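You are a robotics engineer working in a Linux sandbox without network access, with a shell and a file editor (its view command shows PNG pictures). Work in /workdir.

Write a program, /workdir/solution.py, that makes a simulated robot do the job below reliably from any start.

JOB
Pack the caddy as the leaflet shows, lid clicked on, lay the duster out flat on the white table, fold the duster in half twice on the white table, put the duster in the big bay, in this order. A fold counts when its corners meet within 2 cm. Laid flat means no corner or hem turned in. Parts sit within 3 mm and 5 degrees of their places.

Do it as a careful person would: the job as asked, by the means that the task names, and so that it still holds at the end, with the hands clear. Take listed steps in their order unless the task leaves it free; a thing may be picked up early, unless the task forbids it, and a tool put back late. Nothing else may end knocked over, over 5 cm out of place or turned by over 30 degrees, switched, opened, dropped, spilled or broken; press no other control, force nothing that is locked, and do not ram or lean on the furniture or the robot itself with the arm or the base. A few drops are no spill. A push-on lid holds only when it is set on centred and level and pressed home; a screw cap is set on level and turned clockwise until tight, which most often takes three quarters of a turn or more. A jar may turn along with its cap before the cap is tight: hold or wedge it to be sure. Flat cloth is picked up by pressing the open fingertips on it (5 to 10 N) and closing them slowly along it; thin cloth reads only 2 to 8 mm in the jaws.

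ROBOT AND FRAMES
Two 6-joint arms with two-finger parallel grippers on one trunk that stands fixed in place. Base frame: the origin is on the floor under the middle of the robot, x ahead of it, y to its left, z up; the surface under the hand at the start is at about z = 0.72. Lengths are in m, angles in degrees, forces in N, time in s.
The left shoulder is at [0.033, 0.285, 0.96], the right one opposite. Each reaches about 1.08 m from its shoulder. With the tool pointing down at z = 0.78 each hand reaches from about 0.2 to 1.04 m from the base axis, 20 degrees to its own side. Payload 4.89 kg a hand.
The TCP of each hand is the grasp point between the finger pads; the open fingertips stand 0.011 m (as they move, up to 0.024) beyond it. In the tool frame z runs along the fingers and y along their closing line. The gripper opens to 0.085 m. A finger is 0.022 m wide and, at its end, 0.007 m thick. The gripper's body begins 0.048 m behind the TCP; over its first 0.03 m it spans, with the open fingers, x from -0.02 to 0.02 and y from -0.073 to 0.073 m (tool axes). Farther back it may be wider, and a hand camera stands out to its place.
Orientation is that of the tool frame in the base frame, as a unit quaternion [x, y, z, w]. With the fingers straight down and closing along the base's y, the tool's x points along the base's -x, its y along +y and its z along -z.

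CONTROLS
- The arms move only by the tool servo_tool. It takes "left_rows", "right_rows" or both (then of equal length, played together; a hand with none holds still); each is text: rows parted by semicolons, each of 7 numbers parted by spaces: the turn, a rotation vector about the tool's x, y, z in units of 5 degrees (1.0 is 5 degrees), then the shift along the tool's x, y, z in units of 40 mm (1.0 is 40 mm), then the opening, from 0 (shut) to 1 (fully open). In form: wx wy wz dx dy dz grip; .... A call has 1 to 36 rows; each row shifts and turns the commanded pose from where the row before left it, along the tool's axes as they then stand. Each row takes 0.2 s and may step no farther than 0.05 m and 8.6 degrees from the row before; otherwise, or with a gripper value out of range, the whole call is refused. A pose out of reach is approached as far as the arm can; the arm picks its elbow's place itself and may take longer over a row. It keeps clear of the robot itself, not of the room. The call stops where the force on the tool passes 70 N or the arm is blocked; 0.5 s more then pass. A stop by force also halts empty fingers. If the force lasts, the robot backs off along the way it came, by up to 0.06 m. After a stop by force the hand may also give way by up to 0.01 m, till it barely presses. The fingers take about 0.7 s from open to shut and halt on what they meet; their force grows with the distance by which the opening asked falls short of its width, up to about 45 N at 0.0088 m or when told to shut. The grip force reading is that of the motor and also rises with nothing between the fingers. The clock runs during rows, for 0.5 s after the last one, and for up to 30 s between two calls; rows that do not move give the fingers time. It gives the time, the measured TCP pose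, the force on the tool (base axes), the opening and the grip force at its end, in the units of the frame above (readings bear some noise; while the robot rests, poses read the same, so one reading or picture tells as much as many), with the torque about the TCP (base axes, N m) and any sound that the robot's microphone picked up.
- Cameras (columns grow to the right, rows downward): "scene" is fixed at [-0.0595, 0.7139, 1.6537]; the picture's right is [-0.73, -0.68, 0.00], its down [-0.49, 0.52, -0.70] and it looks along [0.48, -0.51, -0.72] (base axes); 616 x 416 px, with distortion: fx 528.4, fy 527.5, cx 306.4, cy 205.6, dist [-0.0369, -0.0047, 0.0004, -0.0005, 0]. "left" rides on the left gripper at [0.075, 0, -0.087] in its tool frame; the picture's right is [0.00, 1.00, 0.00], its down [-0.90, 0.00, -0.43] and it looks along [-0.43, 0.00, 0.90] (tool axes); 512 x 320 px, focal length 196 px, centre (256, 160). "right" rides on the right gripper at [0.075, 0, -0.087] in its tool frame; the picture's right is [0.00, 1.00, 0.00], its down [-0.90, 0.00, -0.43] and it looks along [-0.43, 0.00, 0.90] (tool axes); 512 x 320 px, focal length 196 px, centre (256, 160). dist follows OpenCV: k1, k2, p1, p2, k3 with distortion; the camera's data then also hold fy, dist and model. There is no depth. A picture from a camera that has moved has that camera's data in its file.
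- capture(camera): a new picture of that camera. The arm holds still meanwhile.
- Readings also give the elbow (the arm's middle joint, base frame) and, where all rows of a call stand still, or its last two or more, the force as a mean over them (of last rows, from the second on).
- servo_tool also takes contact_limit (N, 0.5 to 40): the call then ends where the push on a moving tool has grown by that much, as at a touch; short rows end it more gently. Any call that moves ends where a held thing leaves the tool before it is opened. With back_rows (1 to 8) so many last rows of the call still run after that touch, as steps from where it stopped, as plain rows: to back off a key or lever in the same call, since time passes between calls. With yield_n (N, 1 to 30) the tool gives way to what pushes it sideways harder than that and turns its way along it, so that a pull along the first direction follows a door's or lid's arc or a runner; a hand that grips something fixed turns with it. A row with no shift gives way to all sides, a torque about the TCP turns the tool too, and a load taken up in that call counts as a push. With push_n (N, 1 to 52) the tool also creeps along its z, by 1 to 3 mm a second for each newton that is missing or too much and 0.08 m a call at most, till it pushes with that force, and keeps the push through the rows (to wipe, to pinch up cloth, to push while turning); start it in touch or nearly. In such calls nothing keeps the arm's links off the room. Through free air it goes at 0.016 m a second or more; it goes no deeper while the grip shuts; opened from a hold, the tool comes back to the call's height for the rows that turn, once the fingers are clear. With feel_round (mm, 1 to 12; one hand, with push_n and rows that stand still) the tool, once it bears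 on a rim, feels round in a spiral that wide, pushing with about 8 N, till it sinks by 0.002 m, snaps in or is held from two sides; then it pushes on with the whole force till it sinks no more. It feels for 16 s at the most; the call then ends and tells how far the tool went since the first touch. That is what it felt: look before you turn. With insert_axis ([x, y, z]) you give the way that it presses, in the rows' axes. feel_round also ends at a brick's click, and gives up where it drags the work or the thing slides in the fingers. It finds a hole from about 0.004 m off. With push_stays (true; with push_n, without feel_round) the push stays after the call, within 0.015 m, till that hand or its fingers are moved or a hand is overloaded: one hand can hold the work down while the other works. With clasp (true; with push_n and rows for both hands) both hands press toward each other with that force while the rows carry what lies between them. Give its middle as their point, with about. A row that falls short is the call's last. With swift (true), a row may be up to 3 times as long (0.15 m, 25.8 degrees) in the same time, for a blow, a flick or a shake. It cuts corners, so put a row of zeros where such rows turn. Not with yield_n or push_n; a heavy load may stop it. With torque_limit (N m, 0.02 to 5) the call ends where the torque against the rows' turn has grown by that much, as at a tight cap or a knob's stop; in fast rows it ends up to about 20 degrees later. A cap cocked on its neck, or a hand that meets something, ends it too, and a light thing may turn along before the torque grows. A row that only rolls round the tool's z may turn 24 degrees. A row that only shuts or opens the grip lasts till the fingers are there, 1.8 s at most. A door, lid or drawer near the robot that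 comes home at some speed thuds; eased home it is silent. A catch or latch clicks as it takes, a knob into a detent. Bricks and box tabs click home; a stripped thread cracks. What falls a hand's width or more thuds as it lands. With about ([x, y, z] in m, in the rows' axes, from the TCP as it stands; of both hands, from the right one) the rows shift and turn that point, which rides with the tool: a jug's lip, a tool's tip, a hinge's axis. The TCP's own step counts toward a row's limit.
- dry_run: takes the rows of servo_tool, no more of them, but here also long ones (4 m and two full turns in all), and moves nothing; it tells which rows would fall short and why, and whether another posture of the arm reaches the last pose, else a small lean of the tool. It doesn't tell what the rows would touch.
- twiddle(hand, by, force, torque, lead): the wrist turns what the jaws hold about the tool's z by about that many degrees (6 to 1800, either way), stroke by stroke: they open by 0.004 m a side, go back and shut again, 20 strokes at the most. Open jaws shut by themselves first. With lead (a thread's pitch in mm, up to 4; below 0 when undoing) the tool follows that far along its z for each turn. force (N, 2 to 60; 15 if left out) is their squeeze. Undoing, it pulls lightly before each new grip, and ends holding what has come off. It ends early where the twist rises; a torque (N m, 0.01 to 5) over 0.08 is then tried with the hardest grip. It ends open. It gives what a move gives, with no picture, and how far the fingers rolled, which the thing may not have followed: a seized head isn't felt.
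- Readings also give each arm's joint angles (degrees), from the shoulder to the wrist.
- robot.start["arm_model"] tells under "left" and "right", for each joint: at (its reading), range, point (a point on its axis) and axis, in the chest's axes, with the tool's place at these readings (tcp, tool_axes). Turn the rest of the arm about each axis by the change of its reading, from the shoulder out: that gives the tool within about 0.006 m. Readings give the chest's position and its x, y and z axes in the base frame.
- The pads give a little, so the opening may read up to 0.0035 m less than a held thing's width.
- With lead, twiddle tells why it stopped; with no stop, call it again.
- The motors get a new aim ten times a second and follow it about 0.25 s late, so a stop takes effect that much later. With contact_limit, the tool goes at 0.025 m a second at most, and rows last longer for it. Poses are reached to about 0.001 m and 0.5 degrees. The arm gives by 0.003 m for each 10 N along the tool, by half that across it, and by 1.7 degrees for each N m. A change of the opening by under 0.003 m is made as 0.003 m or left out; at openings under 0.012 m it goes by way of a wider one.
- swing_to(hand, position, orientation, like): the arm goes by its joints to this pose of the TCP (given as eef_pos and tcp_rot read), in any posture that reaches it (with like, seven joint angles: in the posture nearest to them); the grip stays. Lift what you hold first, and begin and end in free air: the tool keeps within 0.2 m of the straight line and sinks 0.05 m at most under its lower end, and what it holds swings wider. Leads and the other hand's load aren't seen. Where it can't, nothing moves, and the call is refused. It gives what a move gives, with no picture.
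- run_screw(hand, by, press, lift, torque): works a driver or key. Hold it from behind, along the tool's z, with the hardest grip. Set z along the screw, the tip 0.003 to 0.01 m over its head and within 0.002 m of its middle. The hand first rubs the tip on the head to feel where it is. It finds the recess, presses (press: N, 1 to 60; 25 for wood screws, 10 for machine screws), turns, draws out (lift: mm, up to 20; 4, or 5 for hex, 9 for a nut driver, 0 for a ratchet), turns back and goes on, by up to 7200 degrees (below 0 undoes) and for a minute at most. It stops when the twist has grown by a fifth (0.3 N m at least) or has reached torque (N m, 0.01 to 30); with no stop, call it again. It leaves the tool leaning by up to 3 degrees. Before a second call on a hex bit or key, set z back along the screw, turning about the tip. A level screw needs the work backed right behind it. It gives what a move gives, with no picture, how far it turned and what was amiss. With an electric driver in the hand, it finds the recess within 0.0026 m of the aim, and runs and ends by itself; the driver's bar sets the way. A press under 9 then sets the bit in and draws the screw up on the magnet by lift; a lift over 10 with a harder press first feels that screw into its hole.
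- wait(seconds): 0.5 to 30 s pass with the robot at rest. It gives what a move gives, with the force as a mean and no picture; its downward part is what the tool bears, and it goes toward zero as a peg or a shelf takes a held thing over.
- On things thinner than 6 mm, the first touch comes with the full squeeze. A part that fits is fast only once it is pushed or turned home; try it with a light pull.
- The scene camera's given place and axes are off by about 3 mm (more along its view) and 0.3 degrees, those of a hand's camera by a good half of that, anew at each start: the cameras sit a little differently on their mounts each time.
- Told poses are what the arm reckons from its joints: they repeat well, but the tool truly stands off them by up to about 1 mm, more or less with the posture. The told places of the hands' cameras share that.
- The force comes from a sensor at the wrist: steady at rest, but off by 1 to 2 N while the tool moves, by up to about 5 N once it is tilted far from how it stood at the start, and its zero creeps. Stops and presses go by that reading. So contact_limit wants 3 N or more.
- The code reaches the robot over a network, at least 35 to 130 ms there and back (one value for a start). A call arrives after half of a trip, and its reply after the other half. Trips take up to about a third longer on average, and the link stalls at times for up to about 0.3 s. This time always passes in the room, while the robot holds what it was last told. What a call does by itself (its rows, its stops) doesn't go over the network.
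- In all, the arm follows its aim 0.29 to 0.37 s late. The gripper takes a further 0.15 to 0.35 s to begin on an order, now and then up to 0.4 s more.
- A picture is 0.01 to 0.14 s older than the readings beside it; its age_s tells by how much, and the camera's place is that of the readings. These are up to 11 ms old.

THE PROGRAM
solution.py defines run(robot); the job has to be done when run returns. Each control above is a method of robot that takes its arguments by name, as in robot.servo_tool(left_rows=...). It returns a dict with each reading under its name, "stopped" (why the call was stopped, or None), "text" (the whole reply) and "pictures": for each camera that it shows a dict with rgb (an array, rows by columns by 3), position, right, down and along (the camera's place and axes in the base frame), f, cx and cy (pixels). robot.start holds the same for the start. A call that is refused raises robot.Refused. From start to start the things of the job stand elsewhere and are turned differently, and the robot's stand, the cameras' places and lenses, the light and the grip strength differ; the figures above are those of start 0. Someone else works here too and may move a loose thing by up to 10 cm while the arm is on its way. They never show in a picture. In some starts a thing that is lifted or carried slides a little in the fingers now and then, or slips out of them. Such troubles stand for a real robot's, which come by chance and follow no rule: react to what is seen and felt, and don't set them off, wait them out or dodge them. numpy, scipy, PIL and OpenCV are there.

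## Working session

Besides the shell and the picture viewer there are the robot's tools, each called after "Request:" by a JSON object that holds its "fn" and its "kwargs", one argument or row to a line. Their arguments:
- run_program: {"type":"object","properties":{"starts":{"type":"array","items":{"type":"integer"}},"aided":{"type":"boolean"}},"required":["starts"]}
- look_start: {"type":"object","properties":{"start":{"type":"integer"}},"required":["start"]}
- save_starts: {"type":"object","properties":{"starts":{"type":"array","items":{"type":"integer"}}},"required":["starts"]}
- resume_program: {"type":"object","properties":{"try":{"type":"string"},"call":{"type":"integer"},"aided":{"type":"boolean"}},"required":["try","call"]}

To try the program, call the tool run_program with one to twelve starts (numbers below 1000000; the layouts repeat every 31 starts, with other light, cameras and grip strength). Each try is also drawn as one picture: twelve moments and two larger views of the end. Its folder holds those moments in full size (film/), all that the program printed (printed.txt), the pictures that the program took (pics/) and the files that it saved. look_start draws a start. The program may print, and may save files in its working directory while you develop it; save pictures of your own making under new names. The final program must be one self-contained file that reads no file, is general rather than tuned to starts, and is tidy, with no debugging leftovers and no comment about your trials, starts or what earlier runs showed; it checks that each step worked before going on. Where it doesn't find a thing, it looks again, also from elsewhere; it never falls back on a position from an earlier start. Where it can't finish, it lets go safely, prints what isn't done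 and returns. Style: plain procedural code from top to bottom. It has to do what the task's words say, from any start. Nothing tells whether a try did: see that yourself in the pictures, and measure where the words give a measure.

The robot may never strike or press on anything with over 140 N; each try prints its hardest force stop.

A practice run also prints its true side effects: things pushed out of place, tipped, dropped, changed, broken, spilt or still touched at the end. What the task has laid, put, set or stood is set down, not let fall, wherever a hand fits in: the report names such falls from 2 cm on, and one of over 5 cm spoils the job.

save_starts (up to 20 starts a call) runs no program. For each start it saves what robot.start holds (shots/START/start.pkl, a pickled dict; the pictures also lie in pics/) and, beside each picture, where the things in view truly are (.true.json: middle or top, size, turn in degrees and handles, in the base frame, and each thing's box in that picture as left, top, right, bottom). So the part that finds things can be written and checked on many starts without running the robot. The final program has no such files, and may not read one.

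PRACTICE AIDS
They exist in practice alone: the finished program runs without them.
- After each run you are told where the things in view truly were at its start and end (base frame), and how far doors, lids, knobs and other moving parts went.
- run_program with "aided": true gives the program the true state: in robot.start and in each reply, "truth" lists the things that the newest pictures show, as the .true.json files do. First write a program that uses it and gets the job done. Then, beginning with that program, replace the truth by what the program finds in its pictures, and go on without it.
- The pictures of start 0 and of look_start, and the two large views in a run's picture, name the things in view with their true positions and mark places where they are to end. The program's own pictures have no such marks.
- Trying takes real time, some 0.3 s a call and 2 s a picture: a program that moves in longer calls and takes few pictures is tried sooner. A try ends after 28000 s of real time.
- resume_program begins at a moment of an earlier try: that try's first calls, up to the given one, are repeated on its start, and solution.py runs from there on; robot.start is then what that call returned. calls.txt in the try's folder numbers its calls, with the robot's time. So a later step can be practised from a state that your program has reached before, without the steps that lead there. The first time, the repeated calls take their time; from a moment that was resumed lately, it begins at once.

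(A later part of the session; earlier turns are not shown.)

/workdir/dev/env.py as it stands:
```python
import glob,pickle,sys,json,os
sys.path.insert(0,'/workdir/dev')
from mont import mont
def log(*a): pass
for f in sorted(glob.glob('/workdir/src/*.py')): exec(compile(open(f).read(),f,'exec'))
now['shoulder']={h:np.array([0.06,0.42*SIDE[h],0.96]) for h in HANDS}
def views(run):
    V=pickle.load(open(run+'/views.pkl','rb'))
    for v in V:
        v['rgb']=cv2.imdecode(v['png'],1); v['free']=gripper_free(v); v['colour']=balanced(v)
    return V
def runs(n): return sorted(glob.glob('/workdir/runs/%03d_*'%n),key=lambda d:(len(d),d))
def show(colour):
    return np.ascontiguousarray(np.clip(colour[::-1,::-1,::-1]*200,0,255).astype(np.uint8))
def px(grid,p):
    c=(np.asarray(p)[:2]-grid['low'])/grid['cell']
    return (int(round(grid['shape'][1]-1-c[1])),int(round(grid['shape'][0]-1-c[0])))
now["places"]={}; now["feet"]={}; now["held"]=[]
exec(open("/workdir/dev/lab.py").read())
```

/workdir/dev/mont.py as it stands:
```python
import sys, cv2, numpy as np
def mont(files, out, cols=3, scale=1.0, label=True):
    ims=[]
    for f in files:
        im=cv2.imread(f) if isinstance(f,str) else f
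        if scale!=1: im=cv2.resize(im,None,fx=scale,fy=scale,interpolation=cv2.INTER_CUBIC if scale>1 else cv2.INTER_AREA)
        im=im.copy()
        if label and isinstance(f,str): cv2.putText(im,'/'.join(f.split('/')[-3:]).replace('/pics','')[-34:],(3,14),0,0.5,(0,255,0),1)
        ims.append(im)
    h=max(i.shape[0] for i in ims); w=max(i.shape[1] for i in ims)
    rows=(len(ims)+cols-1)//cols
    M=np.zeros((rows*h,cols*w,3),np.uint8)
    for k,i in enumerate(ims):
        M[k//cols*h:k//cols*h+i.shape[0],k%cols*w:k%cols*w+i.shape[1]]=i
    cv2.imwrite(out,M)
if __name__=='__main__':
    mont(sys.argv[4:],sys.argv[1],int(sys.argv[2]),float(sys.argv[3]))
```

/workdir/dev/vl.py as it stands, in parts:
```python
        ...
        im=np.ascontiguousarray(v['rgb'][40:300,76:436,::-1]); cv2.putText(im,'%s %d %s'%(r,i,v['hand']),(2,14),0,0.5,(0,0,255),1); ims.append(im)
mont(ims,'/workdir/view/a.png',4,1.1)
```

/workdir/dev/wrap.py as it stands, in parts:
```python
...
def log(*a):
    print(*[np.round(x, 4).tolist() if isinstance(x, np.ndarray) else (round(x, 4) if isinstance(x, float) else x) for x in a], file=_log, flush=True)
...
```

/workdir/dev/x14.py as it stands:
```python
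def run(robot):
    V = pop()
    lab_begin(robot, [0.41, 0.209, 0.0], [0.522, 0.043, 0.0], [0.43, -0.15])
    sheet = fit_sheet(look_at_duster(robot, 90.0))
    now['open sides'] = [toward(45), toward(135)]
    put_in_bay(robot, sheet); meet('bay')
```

Request:
{"fn": "resume_program", "kwargs": {
  "try": "runs/041_start155",
  "call": 329,
  "aided": true
}}

```text
start 155: the program ran to its end; ended at 725 s after 23 calls; force stops 0; side effects: none; picture: runs/043_start155/film.png
truly, at the start (base frame, m): little wax tin middle [0.292, 0.03, 0.736], turned 120.0 degrees; cork block middle [0.388, 0.03, 0.735], turned -6.0 degrees; dark filler stick middle [0.547, 0.043, 0.755], turned -90.0 degrees; wax brush middle [0.497, 0.043, 0.767], turned -90.0 degrees; red wax lid middle [0.557, -0.063, 0.725], turned 7.0 degrees; duster middle [0.465, -0.226, 0.744], its own corners [[0.505, -0.272, 0.721], [0.454, -0.365, 0.721], [0.537, -0.259, 0.735], [0.399, -0.083, 0.721]], 21% lying open; white table top [0.517, -0.06, 0.72], turned -90.0 degrees; big bay top [0.444, 0.21, 0.725], turned -90.0 degrees; caddy leaflet middle [0.718, 0.28, 0.853], turned -92.0 degrees; brush holder middle [0.522, 0.043, 0.73], turned -90.0 degrees; polishing caddy middle [0.408, 0.21, 0.734], turned -90.0 degrees
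truly, at the end (base frame, m): little wax tin middle [0.297, 0.28, 0.742], turned 98.0 degrees; cork block middle [0.296, 0.217, 0.741], turned -90.0 degrees; dark filler stick middle [0.296, 0.167, 0.756], turned 179.0 degrees; wax brush middle [0.296, 0.126, 0.768], turned -116.0 degrees; red wax lid middle [0.297, 0.28, 0.758], turned -14.0 degrees; duster middle [0.449, 0.204, 0.729], its own corners [[0.506, 0.296, 0.727], [0.513, 0.291, 0.742], [0.523, 0.283, 0.736], [0.509, 0.289, 0.727]], 26% lying open; white table top [0.517, -0.06, 0.72], turned -90.0 degrees; big bay top [0.446, 0.209, 0.725], turned -90.0 degrees; caddy leaflet middle [0.718, 0.28, 0.853], turned -92.0 degrees; polishing caddy middle [0.41, 0.209, 0.734], turned -90.0 degrees; brush holder middle [0.522, 0.043, 0.73], turned -90.0 degrees; upright divider middle [0.453, -0.875, 0.768], turned -90.0 degrees
BAY="A"
bay [8, 14, 16, 17, 18, 23] z[7, 22, 16, 7] 0.26 0.742
```

```bash
cd /workdir/dev; cat > fb <<'E'
#!/usr/bin/env python3
# fb run... : short log of a lab run with the corners
import sys,re,glob
for r in sys.argv[1:]:
    L=open(glob.glob('/workdir/runs/%03d_*/log.txt'%int(r))[0]).read().split('\n'); last=None; print(r,L[0])
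    for k,l in enumerate(L):
        if l.startswith(('SHARE','PINCH','MEET','TARGET')): print('  ',l[:110])
        if l.startswith('#') and L[k+1].startswith('   K'):
            K=re.search(r'\[\[.*?\]\]',L[k+1]).group()
            P=re.findall(r' ([LR])\d+\[([^|]*)\|[^\]]*\] F(\[[^\]]*\]) w(\S+)',l)
            if K!=last: print('  %-10s'%l.split()[2].split('<')[0][:10],K.replace(',',''),*['%s %s %s w%.1f'%(h,' '.join('%.0f'%(float(x)*1000) for x in v.split()),f.replace(',',''),float(w)*1000) for h,v,f,w in P[:1]])
            last=K
E
chmod +x fb; ./fb 43
```

```text
43 PARAMS BAY="A"
  take_hold  [[426 -29 721] [425 -28 735] [430 -34 732] [425 -29 721]] L 403 -115 802 [0.1 -0.8 -0.1] w57.5
  press_even [[426 -29 721] [425 -28 735] [430 -34 731] [425 -29 721]] L 383 -94 741 [-1.0 1.0 9.9] w58.5
   SHARE left 0.0018 0.4501 [-1.7, 1.8, 9.0] 0.0013
  pinch      [[410 -75 755] [434 -78 778] [449 -75 773] [406 -70 721]] L 400 -112 746 [-1.4 0.1 7.8] w4.5
  pinch      [[413 -81 761] [442 -84 780] [457 -83 773] [407 -73 721]] L 402 -116 749 [0.1 -1.2 1.2] w4.0
   PINCH left 0.057 0.0018 [0.0, 0.0] 0.004
  carry_thro [[469 100 943] [504 73 952] [518 80 945] [466 109 903]] L 445 78 933 [0.4 -0.5 -0.1] w3.5
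  carry_thro [[473 271 769] [501 237 782] [515 241 779] [475 270 727]] L 445 249 760 [-0.2 -0.7 1.7] w3.5
  let_go     [[480 288 727] [503 289 757] [518 280 755] [488 283 727]] L 446 268 758 [0.7 -1.3 -0.9] w40.0
  let_go     [[481 288 727] [504 290 756] [519 280 754] [488 283 727]] L 446 268 808 [0.7 -0.9 -0.1] w40.0
  stroke_fla [[482 289 728] [505 290 754] [518 280 755] [489 283 727]] L 445 225 753 [-1.2 -1.2 10.1] w12.7
  stroke_fla [[506 296 727] [513 291 742] [523 283 736] [509 289 727]] L 446 256 744 [-0.1 -3.2 7.7] w73.2
   MEET bay [8, 14, 16, 17, 18, 23] z[7, 22, 16, 7] 0.26 0.742
```

Request:
{"fn": "resume_program", "kwargs": {
  "try": "runs/041_start155",
  "call": 329,
  "aided": true
}}

```text
start 155: the program ran to its end; ended at 730 s after 24 calls; force stops 0; side effects: none; picture: runs/044_start155/film.png
truly, at the start (base frame, m): little wax tin middle [0.292, 0.03, 0.736], turned 120.0 degrees; cork block middle [0.388, 0.03, 0.735], turned -6.0 degrees; dark filler stick middle [0.547, 0.043, 0.755], turned -90.0 degrees; wax brush middle [0.497, 0.043, 0.767], turned -90.0 degrees; red wax lid middle [0.557, -0.063, 0.725], turned 7.0 degrees; duster middle [0.465, -0.226, 0.744], its own corners [[0.505, -0.272, 0.721], [0.454, -0.365, 0.721], [0.537, -0.259, 0.735], [0.399, -0.083, 0.721]], 21% lying open; white table top [0.517, -0.06, 0.72], turned -90.0 degrees; big bay top [0.444, 0.21, 0.725], turned -90.0 degrees; caddy leaflet middle [0.718, 0.28, 0.853], turned -92.0 degrees; brush holder middle [0.522, 0.043, 0.73], turned -90.0 degrees; polishing caddy middle [0.408, 0.21, 0.734], turned -90.0 degrees
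truly, at the end (base frame, m): little wax tin middle [0.297, 0.28, 0.742], turned 98.0 degrees; cork block middle [0.296, 0.217, 0.741], turned -90.0 degrees; dark filler stick middle [0.296, 0.167, 0.756], turned 179.0 degrees; wax brush middle [0.296, 0.126, 0.768], turned -116.0 degrees; red wax lid middle [0.297, 0.28, 0.758], turned -14.0 degrees; duster middle [0.465, 0.2, 0.732], its own corners [[0.555, 0.251, 0.743], [0.555, 0.258, 0.754], [0.554, 0.255, 0.753], [0.553, 0.244, 0.733]], 25% lying open; white table top [0.517, -0.06, 0.72], turned -90.0 degrees; big bay top [0.446, 0.209, 0.725], turned -90.0 degrees; caddy leaflet middle [0.718, 0.28, 0.853], turned -92.0 degrees; polishing caddy middle [0.41, 0.209, 0.734], turned -90.0 degrees; brush holder middle [0.522, 0.043, 0.73], turned -90.0 degrees; upright divider middle [0.453, -0.875, 0.768], turned -90.0 degrees
BAY="closed"
bay [3, 11, 12, 13, 23, 25] z[23, 34, 33, 13] 0.25 0.754
```

Request:
{"fn": "resume_program", "kwargs": {
  "try": "runs/041_start155",
  "call": 329,
  "aided": true
}}

```text
start 155: the program ran to its end; ended at 728 s after 25 calls; force stops 0; side effects: none; picture: runs/045_start155/film.png
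truly, at the start (base frame, m): little wax tin middle [0.292, 0.03, 0.736], turned 120.0 degrees; cork block middle [0.388, 0.03, 0.735], turned -6.0 degrees; dark filler stick middle [0.547, 0.043, 0.755], turned -90.0 degrees; wax brush middle [0.497, 0.043, 0.767], turned -90.0 degrees; red wax lid middle [0.557, -0.063, 0.725], turned 7.0 degrees; duster middle [0.465, -0.226, 0.744], its own corners [[0.505, -0.272, 0.721], [0.454, -0.365, 0.721], [0.537, -0.259, 0.735], [0.399, -0.083, 0.721]], 21% lying open; white table top [0.517, -0.06, 0.72], turned -90.0 degrees; big bay top [0.444, 0.21, 0.725], turned -90.0 degrees; caddy leaflet middle [0.718, 0.28, 0.853], turned -92.0 degrees; brush holder middle [0.522, 0.043, 0.73], turned -90.0 degrees; polishing caddy middle [0.408, 0.21, 0.734], turned -90.0 degrees
truly, at the end (base frame, m): little wax tin middle [0.297, 0.28, 0.742], turned 98.0 degrees; cork block middle [0.296, 0.217, 0.741], turned -90.0 degrees; dark filler stick middle [0.296, 0.167, 0.756], turned 179.0 degrees; wax brush middle [0.296, 0.126, 0.768], turned -116.0 degrees; red wax lid middle [0.297, 0.28, 0.758], turned -14.0 degrees; duster middle [0.477, 0.195, 0.735], its own corners [[0.452, 0.235, 0.727], [0.365, 0.241, 0.731], [0.372, 0.249, 0.728], [0.549, 0.136, 0.736]], 26% lying open; white table top [0.517, -0.06, 0.72], turned -90.0 degrees; big bay top [0.446, 0.209, 0.725], turned -90.0 degrees; caddy leaflet middle [0.718, 0.28, 0.853], turned -92.0 degrees; polishing caddy middle [0.41, 0.209, 0.734], turned -90.0 degrees; brush holder middle [0.522, 0.043, 0.73], turned -90.0 degrees; upright divider middle [0.453, -0.875, 0.768], turned -90.0 degrees
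BAY="B", BAY_ALONG=-0.5
bay [11, 81, 87, 139, 210, 212] z[7, 11, 8, 16] 0.26 0.763
```

Request:
{"fn": "resume_program", "kwargs": {
  "try": "runs/041_start155",
  "call": 329,
  "aided": true
}}

```text
start 155: the program ran to its end; ended at 727 s after 23 calls; force stops 0; side effects: none; picture: runs/046_start155/film.png
truly, at the start (base frame, m): little wax tin middle [0.292, 0.03, 0.736], turned 120.0 degrees; cork block middle [0.388, 0.03, 0.735], turned -6.0 degrees; dark filler stick middle [0.547, 0.043, 0.755], turned -90.0 degrees; wax brush middle [0.497, 0.043, 0.767], turned -90.0 degrees; red wax lid middle [0.557, -0.063, 0.725], turned 7.0 degrees; duster middle [0.465, -0.226, 0.744], its own corners [[0.505, -0.272, 0.721], [0.454, -0.365, 0.721], [0.537, -0.259, 0.735], [0.399, -0.083, 0.721]], 21% lying open; white table top [0.517, -0.06, 0.72], turned -90.0 degrees; big bay top [0.444, 0.21, 0.725], turned -90.0 degrees; caddy leaflet middle [0.718, 0.28, 0.853], turned -92.0 degrees; brush holder middle [0.522, 0.043, 0.73], turned -90.0 degrees; polishing caddy middle [0.408, 0.21, 0.734], turned -90.0 degrees
truly, at the end (base frame, m): little wax tin middle [0.297, 0.28, 0.742], turned 98.0 degrees; cork block middle [0.296, 0.217, 0.741], turned -90.0 degrees; dark filler stick middle [0.296, 0.167, 0.756], turned 179.0 degrees; wax brush middle [0.296, 0.126, 0.768], turned -115.0 degrees; red wax lid middle [0.297, 0.28, 0.758], turned -14.0 degrees; duster middle [0.458, 0.201, 0.729], its own corners [[0.516, 0.284, 0.728], [0.519, 0.294, 0.737], [0.524, 0.29, 0.737], [0.516, 0.287, 0.727]], 26% lying open; white table top [0.517, -0.06, 0.72], turned -90.0 degrees; big bay top [0.446, 0.209, 0.725],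 turned -90.0 degrees; caddy leaflet middle [0.718, 0.28, 0.853], turned -92.0 degrees; polishing caddy middle [0.41, 0.209, 0.734], turned -90.0 degrees; brush holder middle [0.522, 0.043, 0.73], turned -90.0 degrees; upright divider middle [0.453, -0.875, 0.768], turned -90.0 degrees
BAY="open", PINCH_PUSH=14
bay [3, 6, 13, 13, 13, 14] z[8, 17, 17, 7] 0.26 0.744
```

```bash
cd /workdir/dev; ./fb 44 45 46; cat > vb.py <<'E'
from env import *
# vb.py run... : close-ups of lab runs, one row a run
ims=[]; n=int(sys.argv[1])
for r in sys.argv[2:]:
    V=views(runs(int(r))[0])[-n:]
    for i,v in enumerate(V):
        im=np.ascontiguousarray(v['rgb'][20:300,96:416,::-1]); cv2.putText(im,'%s %s'%(r,v['who'][0]),(2,14),0,0.5,(0,0,255),1); ims.append(im)
    ims+= [np.zeros_like(ims[0])]*(n-len(V))
mont(ims,'/workdir/view/a.png',n,0.85)
E
python3 vb.py 6 43 44 45 46
```

```text
44 PARAMS BAY="closed"
  take_hold  [[426 -29 721] [425 -28 735] [430 -34 732] [425 -29 721]] L 431 -212 802 [0.5 -0.4 -0.1] w57.5
   SHARE left 0.0018 -0.0818 [-2.1, 0.5, 8.7] 0.0013
   SHARE left 0.0025 0.2334 [-1.8, -1.6, 6.8] 0.0013
  pinch      [[430 -33 721] [428 -32 735] [434 -37 732] [429 -34 721]] L 430 -217 746 [0.2 -3.0 8.1] w4.0
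  pinch      [[430 -33 721] [428 -31 735] [434 -36 732] [429 -33 721]] L 428 -211 748 [0.6 -0.4 1.0] w4.0
   PINCH left 0.057 0.0025 [0.0, 0.0] 0.004
  carry_thro [[571 297 747] [592 302 749] [591 304 754] [569 291 750]] L 540 307 966 [0.0 -0.6 0.0] w4.0
  carry_thro [[559 247 751] [559 257 757] [557 255 757] [555 243 745]] L 397 160 758 [1.6 -0.3 1.9] w4.0
  let_go     [[560 248 751] [559 258 757] [558 256 757] [555 243 744]] L 384 145 757 [0.5 0.0 0.6] w40.5
  let_go     [[559 248 751] [559 258 757] [558 256 757] [555 243 744]] L 383 145 807 [-0.5 -0.7 -0.6] w40.5
  stroke_fla [[559 248 751] [559 257 758] [558 255 757] [555 243 744]] L 414 177 753 [-0.5 0.2 10.9] w13.2
  stroke_fla [[555 251 743] [555 258 754] [554 255 753] [553 244 733]] L 392 154 744 [2.3 1.0 7.1] w73.2
   MEET bay [3, 11, 12, 13, 23, 25] z[23, 34, 33, 13] 0.25 0.754
45 PARAMS BAY="B", BAY_ALONG=-0.5
  take_hold  [[426 -29 721] [425 -28 735] [430 -34 732] [425 -29 721]] L 485 -142 802 [0.5 -0.7 0.0] w57.5
   SHARE left 0.0018 0.1218 [-0.5, 1.8, 7.6] 0.0014
   SHARE left 0.0022 0.5069 [0.0, 1.3, 7.9] 0.0014
   SHARE left 0.0019 0.4801 [0.0, 1.3, 8.2] 0.0014
  pinch      [[439 -46 721] [433 -43 743] [434 -47 743] [448 -59 721]] L 488 -141 746 [2.7 2.1 7.4] w8.0
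  pinch      [[434 -47 721] [428 -43 740] [429 -48 742] [444 -59 721]] L 482 -143 750 [0.2 -0.8 2.3] w7.3
   PINCH left 0.057 0.0019 [0.0, 0.0] 0.0073
  carry_thro [[456 110 882] [437 123 898] [437 110 904] [551 66 794]] L 490 54 958 [0.8 -0.3 -0.4] w6.0
  carry_thro [[453 229 727] [365 241 730] [375 248 727] [547 136 737]] L 484 250 759 [-0.1 -2.0 1.6] w6.5
  let_go     [[452 233 727] [363 239 732] [370 246 729] [547 136 736]] L 483 269 758 [0.0 -0.4 0.3] w40.0
  stroke_fla [[453 233 726] [365 240 731] [371 247 729] [546 138 739]] L 484 227 753 [-1.0 -0.4 7.4] w12.7
  stroke_fla [[452 235 726] [365 241 732] [372 249 728] [548 136 736]] L 484 258 744 [-0.1 -2.4 7.5] w73.2
  stroke_fla [[452 235 727] [365 241 731] [372 249 728] [549 136 736]] L 483 259 791 [0.2 0.0 0.2] w72.0
   MEET bay [11, 81, 87, 139, 210, 212] z[7, 11, 8, 16] 0.26 0.763
46 PARAMS BAY="open", PINCH_PUSH=14
  take_hold  [[426 -29 721] [425 -28 735] [430 -34 732] [425 -29 721]] L 430 -73 802 [0.8 -0.5 -0.3] w57.5
  press_even [[427 -29 721] [424 -28 734] [430 -34 731] [425 -29 721]] L 429 -46 740 [-0.4 0.3 13.6] w58.7
   SHARE left 0.0018 0.3856 [-0.7, 1.2, 13.0] 0.0011
  pinch      [[429 -73 724] [431 -71 740] [419 -71 742] [429 -69 720]] L 430 -70 746 [0.2 3.3 14.7] w4.0
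  pinch      [[426 -75 725] [428 -74 741] [416 -75 743] [433 -60 721]] L 427 -75 747 [1.9 0.0 2.5] w4.0
   PINCH left 0.057 0.0018 [0.0, 0.0] 0.004
  carry_thro [[350 111 949] [352 109 966] [342 119 968] [366 115 941]] L 349 111 970 [0.5 -1.1 0.3] w4.0
  carry_thro [[496 260 737] [499 257 754] [488 267 756] [511 263 727]] L 496 259 759 [-0.4 -1.2 2.0] w4.0
  let_go     [[515 281 729] [517 286 743] [513 286 745] [516 282 727]] L 510 273 757 [-0.1 -1.1 -0.1] w40.8
  stroke_fla [[515 281 729] [517 285 744] [513 286 745] [516 283 727]] L 479 242 754 [-2.2 -1.3 7.1] w12.7
  stroke_fla [[516 285 728] [519 295 737] [524 290 737] [516 287 727]] L 502 265 745 [-1.7 -2.9 8.6] w73.2
  stroke_fla [[516 284 728] [519 294 737] [524 290 737] [516 287 727]] L 501 265 792 [-0.2 -0.1 0.2] w72.0
   MEET bay [3, 6, 13, 13, 13, 14] z[8, 17, 17, 7] 0.26 0.744
```

View /workdir/view/a.png

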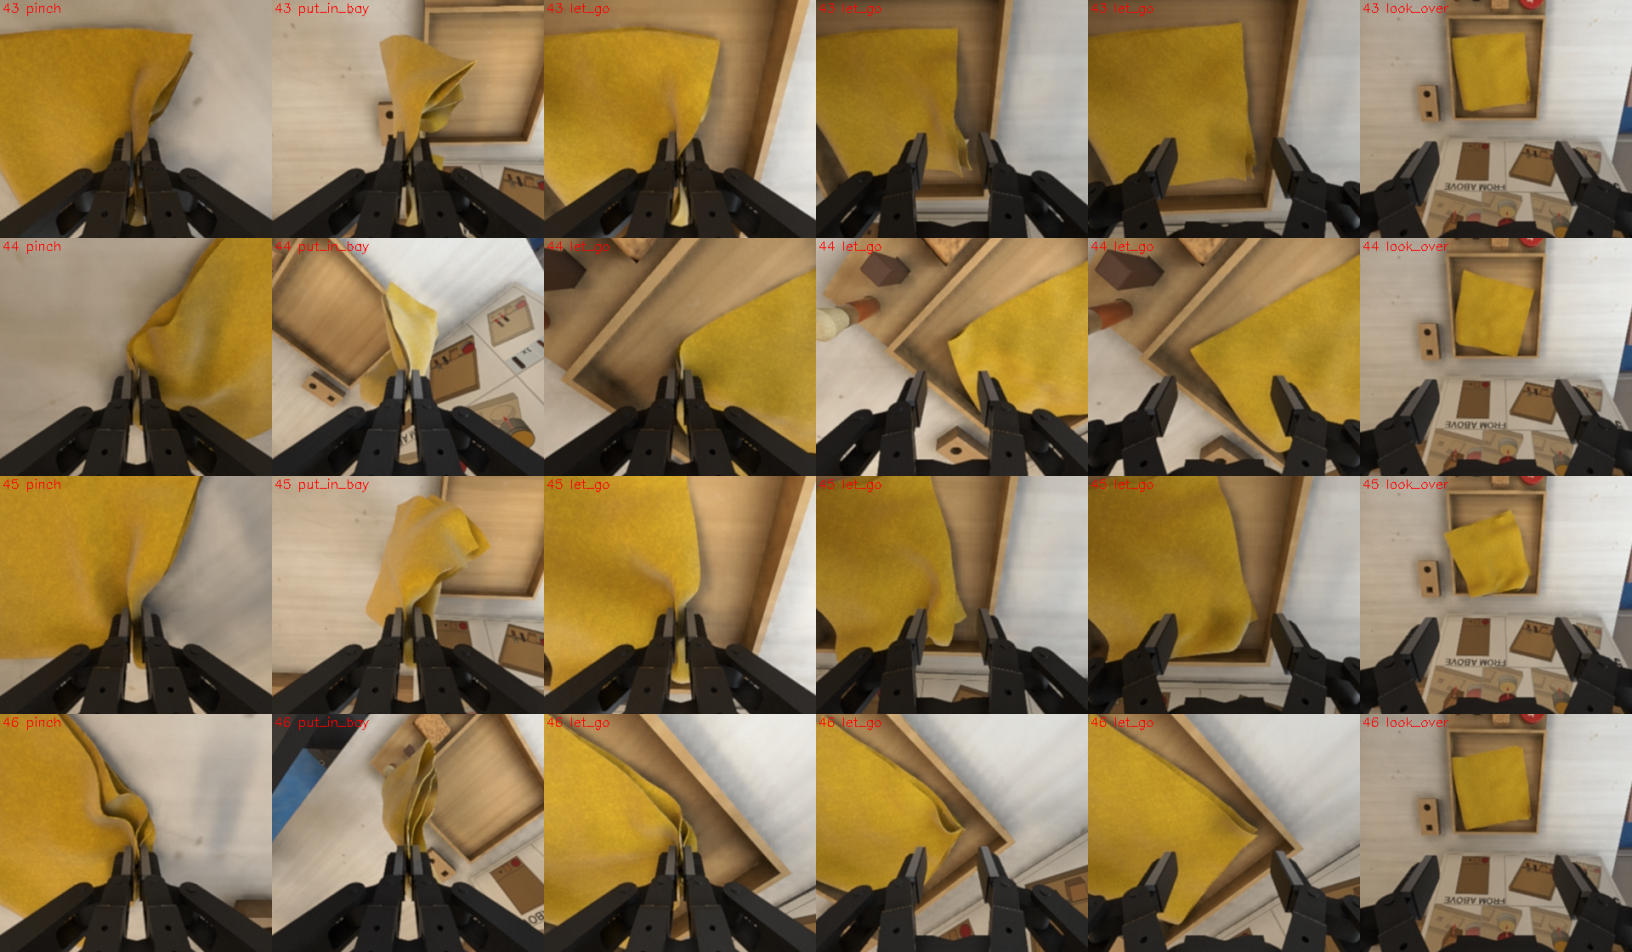

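```bash
cd /workdir
cat dev/x4.py; sed -n '/^def pack_caddy/,$p' src/d_packing.py; grep -n "^def " src/c_things.py src/d_packing.py | cut -c1-150; cat dev/sm; cat dev/vc.py dev/vo.py
```

```text
def meet(tag):
    K = np.array(TRUTH['duster']['own_corners'])
    log('MEET', tag, sorted(round(length(K[i] - K[j]) * 1000) for i in range(4) for j in range(i)), TRUTH['duster']['lies_open'], TRUTH['duster']['top_z'])
def run(robot):
    global PINCH_ROWS, PINCH_PUSH, PINCH_GAP, SPREAD_PUSH, STROKE, CORNER_INSET, SKEW, SLACK, ROUNDS, FOLD_TIP, FOLD_PUSH, BAY_BITE, BAY_TIP, FOLD_INSET, SQUARE_MORE
    begin(robot)
    seed = int(robot.start['pictures']['scene']['rgb'].astype(int).sum()); rng = np.random.default_rng(seed)
    PINCH_ROWS = 10; PINCH_PUSH = int(rng.choice([8, 14])); PINCH_GAP = 0.044; SLACK = 0.008; FOLD_TIP = 25.0; SKEW = 45; BAY_BITE = 0.03; BAY_TIP = 10.0; ROUNDS = 11
    CORNER_INSET = float(rng.choice([0.023, 0.036, 0.048])); SQUARE_MORE = 0.0025
    SPREAD_PUSH = int(rng.choice([6, 14])); STROKE = 0.06
    FOLD_INSET = 0.016; FOLD_PUSH = 12; gap1 = float(rng.choice([0.03, 0.054])); gap2 = 0.032
    log('PARAMS', 'in', CORNER_INSET, 'pinch', PINCH_PUSH, 'spread', SPREAD_PUSH, 'gap1', gap1)
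    pack_caddy(robot)
    find_work_spot(robot)
    lay_out_flat(robot); sheet = measure_sheet(robot); meet('flat')
    sheet = fold_in_half(robot, sheet, (225, 45, 240, 60, 180, 0), gap1, 0.001); meet('fold1')
    sheet = fold_in_half(robot, sheet, (180, 150, 210, 0), gap2, 0.001); meet('fold2')
    put_in_bay(robot, sheet); meet('bay')
def pack_caddy(robot):
    views = find_caddy(robot)
    find_parts(robot, ("holder", "cork", "tin", "lid"), views)
    learn_camera(robot)
    for name in PARTS:
        pack(robot, name)
src/c_things.py:32:def in_base(place, points):
src/c_things.py:37:def seat_of(name):
src/c_things.py:42:def solid(size, levels, rounded=False, middle=(0.0, 0.0)):
src/c_things.py:48:def part_solid(name, foot, margin=0.0):
src/c_things.py:53:def outline_model(name, foot=TABLE_Z):
src/c_things.py:76:def covered(view, solids):
src/c_things.py:85:def sample(picture, pixels):
src/c_things.py:89:def find_edges(view, place, model, reach):
src/c_things.py:125:def fit_outlines(views, place, model, reaches=(6, 3, 2), also=()):
src/c_things.py:161:def refit(views, place, model, also=()):
src/c_things.py:170:def depth_and_hue(colour):
src/c_things.py:176:def between(values, limits):
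src/c_things.py:180:def standing_solid(name, margin=0.0):
src/c_things.py:190:def likely_places(views, name, low, high):
src/c_things.py:223:def find_thing(views, name, low, high, reaches):
src/c_things.py:235:def fill_holder(views, holder):
src/c_things.py:258:def upright_lie(name, place, foot):
src/c_things.py:262:def pieces_of(name):
src/c_things.py:272:def lying(corners, lie):
src/c_things.py:276:def drawn(view, pieces):
src/c_things.py:287:def colour_cells(view):
src/c_things.py:297:def colour_table(cells):
src/c_things.py:302:def learn_colours(views, name):
src/c_things.py:316:def with_likeness(views, name):
src/c_things.py:328:def lie_score(views, pieces, lie):
src/c_things.py:339:def find_lie(views, name, spot, reach):
src/c_things.py:368:def shows_lettering(views, lie):
src/d_packing.py:8:def gripper_balls(p, gap):
src/d_packing.py:19:def clearance(middles, radii, beside):
src/d_packing.py:42:def way_round(a, b):
src/d_packing.py:52:def travel(robot, p, **options):
src/d_packing.py:60:def look_over(robot, spot, height=0.45):
src/d_packing.py:70:def find_caddy(robot):
src/d_packing.py:82:def find_parts(robot, names, views=()):
src/d_packing.py:102:def note_place(views, name, place):
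src/d_packing.py:109:def caddy_views(views, held=()):
src/d_packing.py:114:def learn_camera(robot):
src/d_packing.py:133:def hold_of(p, xy, foot):
src/d_packing.py:138:def holding_at(hold, place, z):
src/d_packing.py:143:def held_foot(hold, p):
src/d_packing.py:147:def seated_pose(name, hold):
src/d_packing.py:152:def plan_grasp(name):
src/d_packing.py:173:def hover_over(name, p):
src/d_packing.py:177:def look_closely(robot, name):
src/d_packing.py:209:def holds():
src/d_packing.py:213:def grip_at(robot, p, over, gap, thick, doubt=0.004):
src/d_packing.py:229:def take(robot, name):
src/d_packing.py:246:def carry(robot, name, load, goal):
src/d_packing.py:268:def load_of(name, hold):
src/d_packing.py:272:def note_caddy(place):
src/d_packing.py:277:def refit_caddy(view, hiding):
src/d_packing.py:287:def aim(robot, name, hold):
src/d_packing.py:320:def lower_in(robot, name, seated):
src/d_packing.py:332:def release(robot, rise):
src/d_packing.py:339:def set_down(robot, name, load, grips):
src/d_packing.py:359:def turned_about(p, yaws):
src/d_packing.py:365:def look_for(robot, name):
src/d_packing.py:383:def own_axes(name, lie):
src/d_packing.py:395:def bring_to_table(robot, name, lie):
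src/d_packing.py:428:def recover(robot, name):
src/d_packing.py:449:def sits_right(robot, name):
src/d_packing.py:464:def press_lid(robot):
src/d_packing.py:478:def put_in(robot, name):
src/d_packing.py:501:def pack(robot, name):
src/d_packing.py:513:def pack_caddy(robot):
#!/bin/bash
# sm run [starts] : short summary of the cloth part
r=$1; shift
for d in runs/${r}_start*; do s=${d##*start}; if [ $# -gt 0 ] && [[ " $* " != *" $s "* ]]; then continue; fi
python3 - $d <<'P'
import sys,re
d=sys.argv[1]; L=open(d+'/log.txt').read().split('\n'); o=[]; fold=False
for l in L:
    w=l.split()
    if not w: continue
    if w[0]=='PARAMS': o.append(' '.join(w[1:])+' |')
    elif w[0]=='SHEET':
        a=[eval(x) for x in re.findall(r'\[[^\]]*\]',l)]; ar=float(w[2])
        o.append('%s:%d'%(w[1][0],ar*100)+('(s%d c%d h%d)'%(max(abs(x-.33) for x in a[0])*1000,max(a[1])*1000,max(a[2])*1000) if ar>.9 else ''))
    elif w[0]=='TROUBLE': o.append('!'+' '.join(w[2:5]))
    elif w[0]=='MEET':
        fold=True; a=eval(re.search(r'\[[^\]]*\]',l).group()); o.append('\n    %s %s'%(w[1],a[:2] if w[1]=='fold1' else a[-1] if w[1]!='flat' else w[-2]))
    elif w[0]=='PINCH' and (fold or float(w[-1])<0.0013): o.append('%s%.1f'%(w[1][0],float(w[-1])*1000))
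print(d.split('start')[1],' '.join(o).replace('\n    ',' || '))
P
done
from env import *
# cloth views of a run: vc.py run [scale] [starts...]
n=int(sys.argv[1]); sc=float(sys.argv[2]) if len(sys.argv)>2 else 0.4
rows=[]
for d in runs(n):
    if len(sys.argv)>3 and d.split('start')[1] not in sys.argv[3:]: continue
    ims=[]; V=views(d)
    for i,v in enumerate(V):
        if 'duster' not in v['truth'] or 'look_at_duster' not in v['who']: continue
        if i+1<len(V) and 'look_at_duster' in V[i+1]['who'] and V[i+1]['call']-v['call']<=3 and 'lay' not in v: continue
        t=v['truth']['duster']; c=np.array(t['centre'][:2]); g=make_grid(c-[0.21,0.23],c+[0.21,0.23],0.001)
        im=show(from_above(v,g,CLOTH_Z)[0])
        for k in t['own_corners']: cv2.circle(im,px(g,k),6,(0,0,255) if k[2]<0.7235 else (255,0,255),2)
        if 'lay' in v:
            for h,gr in v['lay']['grips'].items(): cv2.line(im,px(g,gr['at']-gr['out']*gr['gap']/2),px(g,gr['at']+gr['out']*gr['gap']/2),(255,0,0) if h=='left' else (0,120,0),4)
            cv2.putText(im,'%s'%heading(v['lay']['way']).__round__(),(2,410),0,0.9,(0,0,0),2)
        cv2.putText(im,'%s.%d %.2f'%(d.split('start')[1],i,t['lies_open']),(2,24),0,0.9,(0,0,0),2)
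        ims.append(im)
    if ims: rows.append(ims)
w=min(int(3.3/sc),max(map(len,rows))); rows=[r[k:k+w] for r in rows for k in range(0,len(r),w)]
mont([r[i] if i<len(r) else np.zeros_like(rows[0][0]) for r in rows for i in range(w)],'/workdir/view/a.png',w,sc)
from env import *
# vo.py run start [first last]: all overhead views of a try with the planned grips
d='/workdir/runs/%03d_start%s'%(int(sys.argv[1]),sys.argv[2]); V=views(d); ims=[]
for i,v in enumerate(V):
    if 'look_at_duster' not in v['who']: continue
    if len(sys.argv)>3 and not int(sys.argv[3])<=i<=int(sys.argv[4]): continue
    t=v['truth']['duster']; c=np.array(t['centre'][:2]); h=0.21
    g=make_grid(c-h,c+h,h/160)
    col=from_above(v,g,CLOTH_Z)[0]; im=show(np.clip((col-0.35)*1.6+0.35,0,9))
    for k in t['own_corners']: cv2.circle(im,px(g,k),3,(0,0,255) if k[2]<0.7235 else (255,0,255),1)
    if 'lay' in v:
        for hand,q in v['lay']['grips'].items():
            a=q['at']+run_up(q); cv2.line(im,px(g,a-q['out']*q['gap']/2),px(g,a+q['out']*q['gap']/2),(255,0,0) if hand=='left' else (0,120,0),2)
    cv2.putText(im,'%d %.2f'%(i,t['lies_open']),(2,14),0,0.5,(0,0,0),1); ims.append(im)
mont(ims[:12],'/workdir/view/a.png',4,1)
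```

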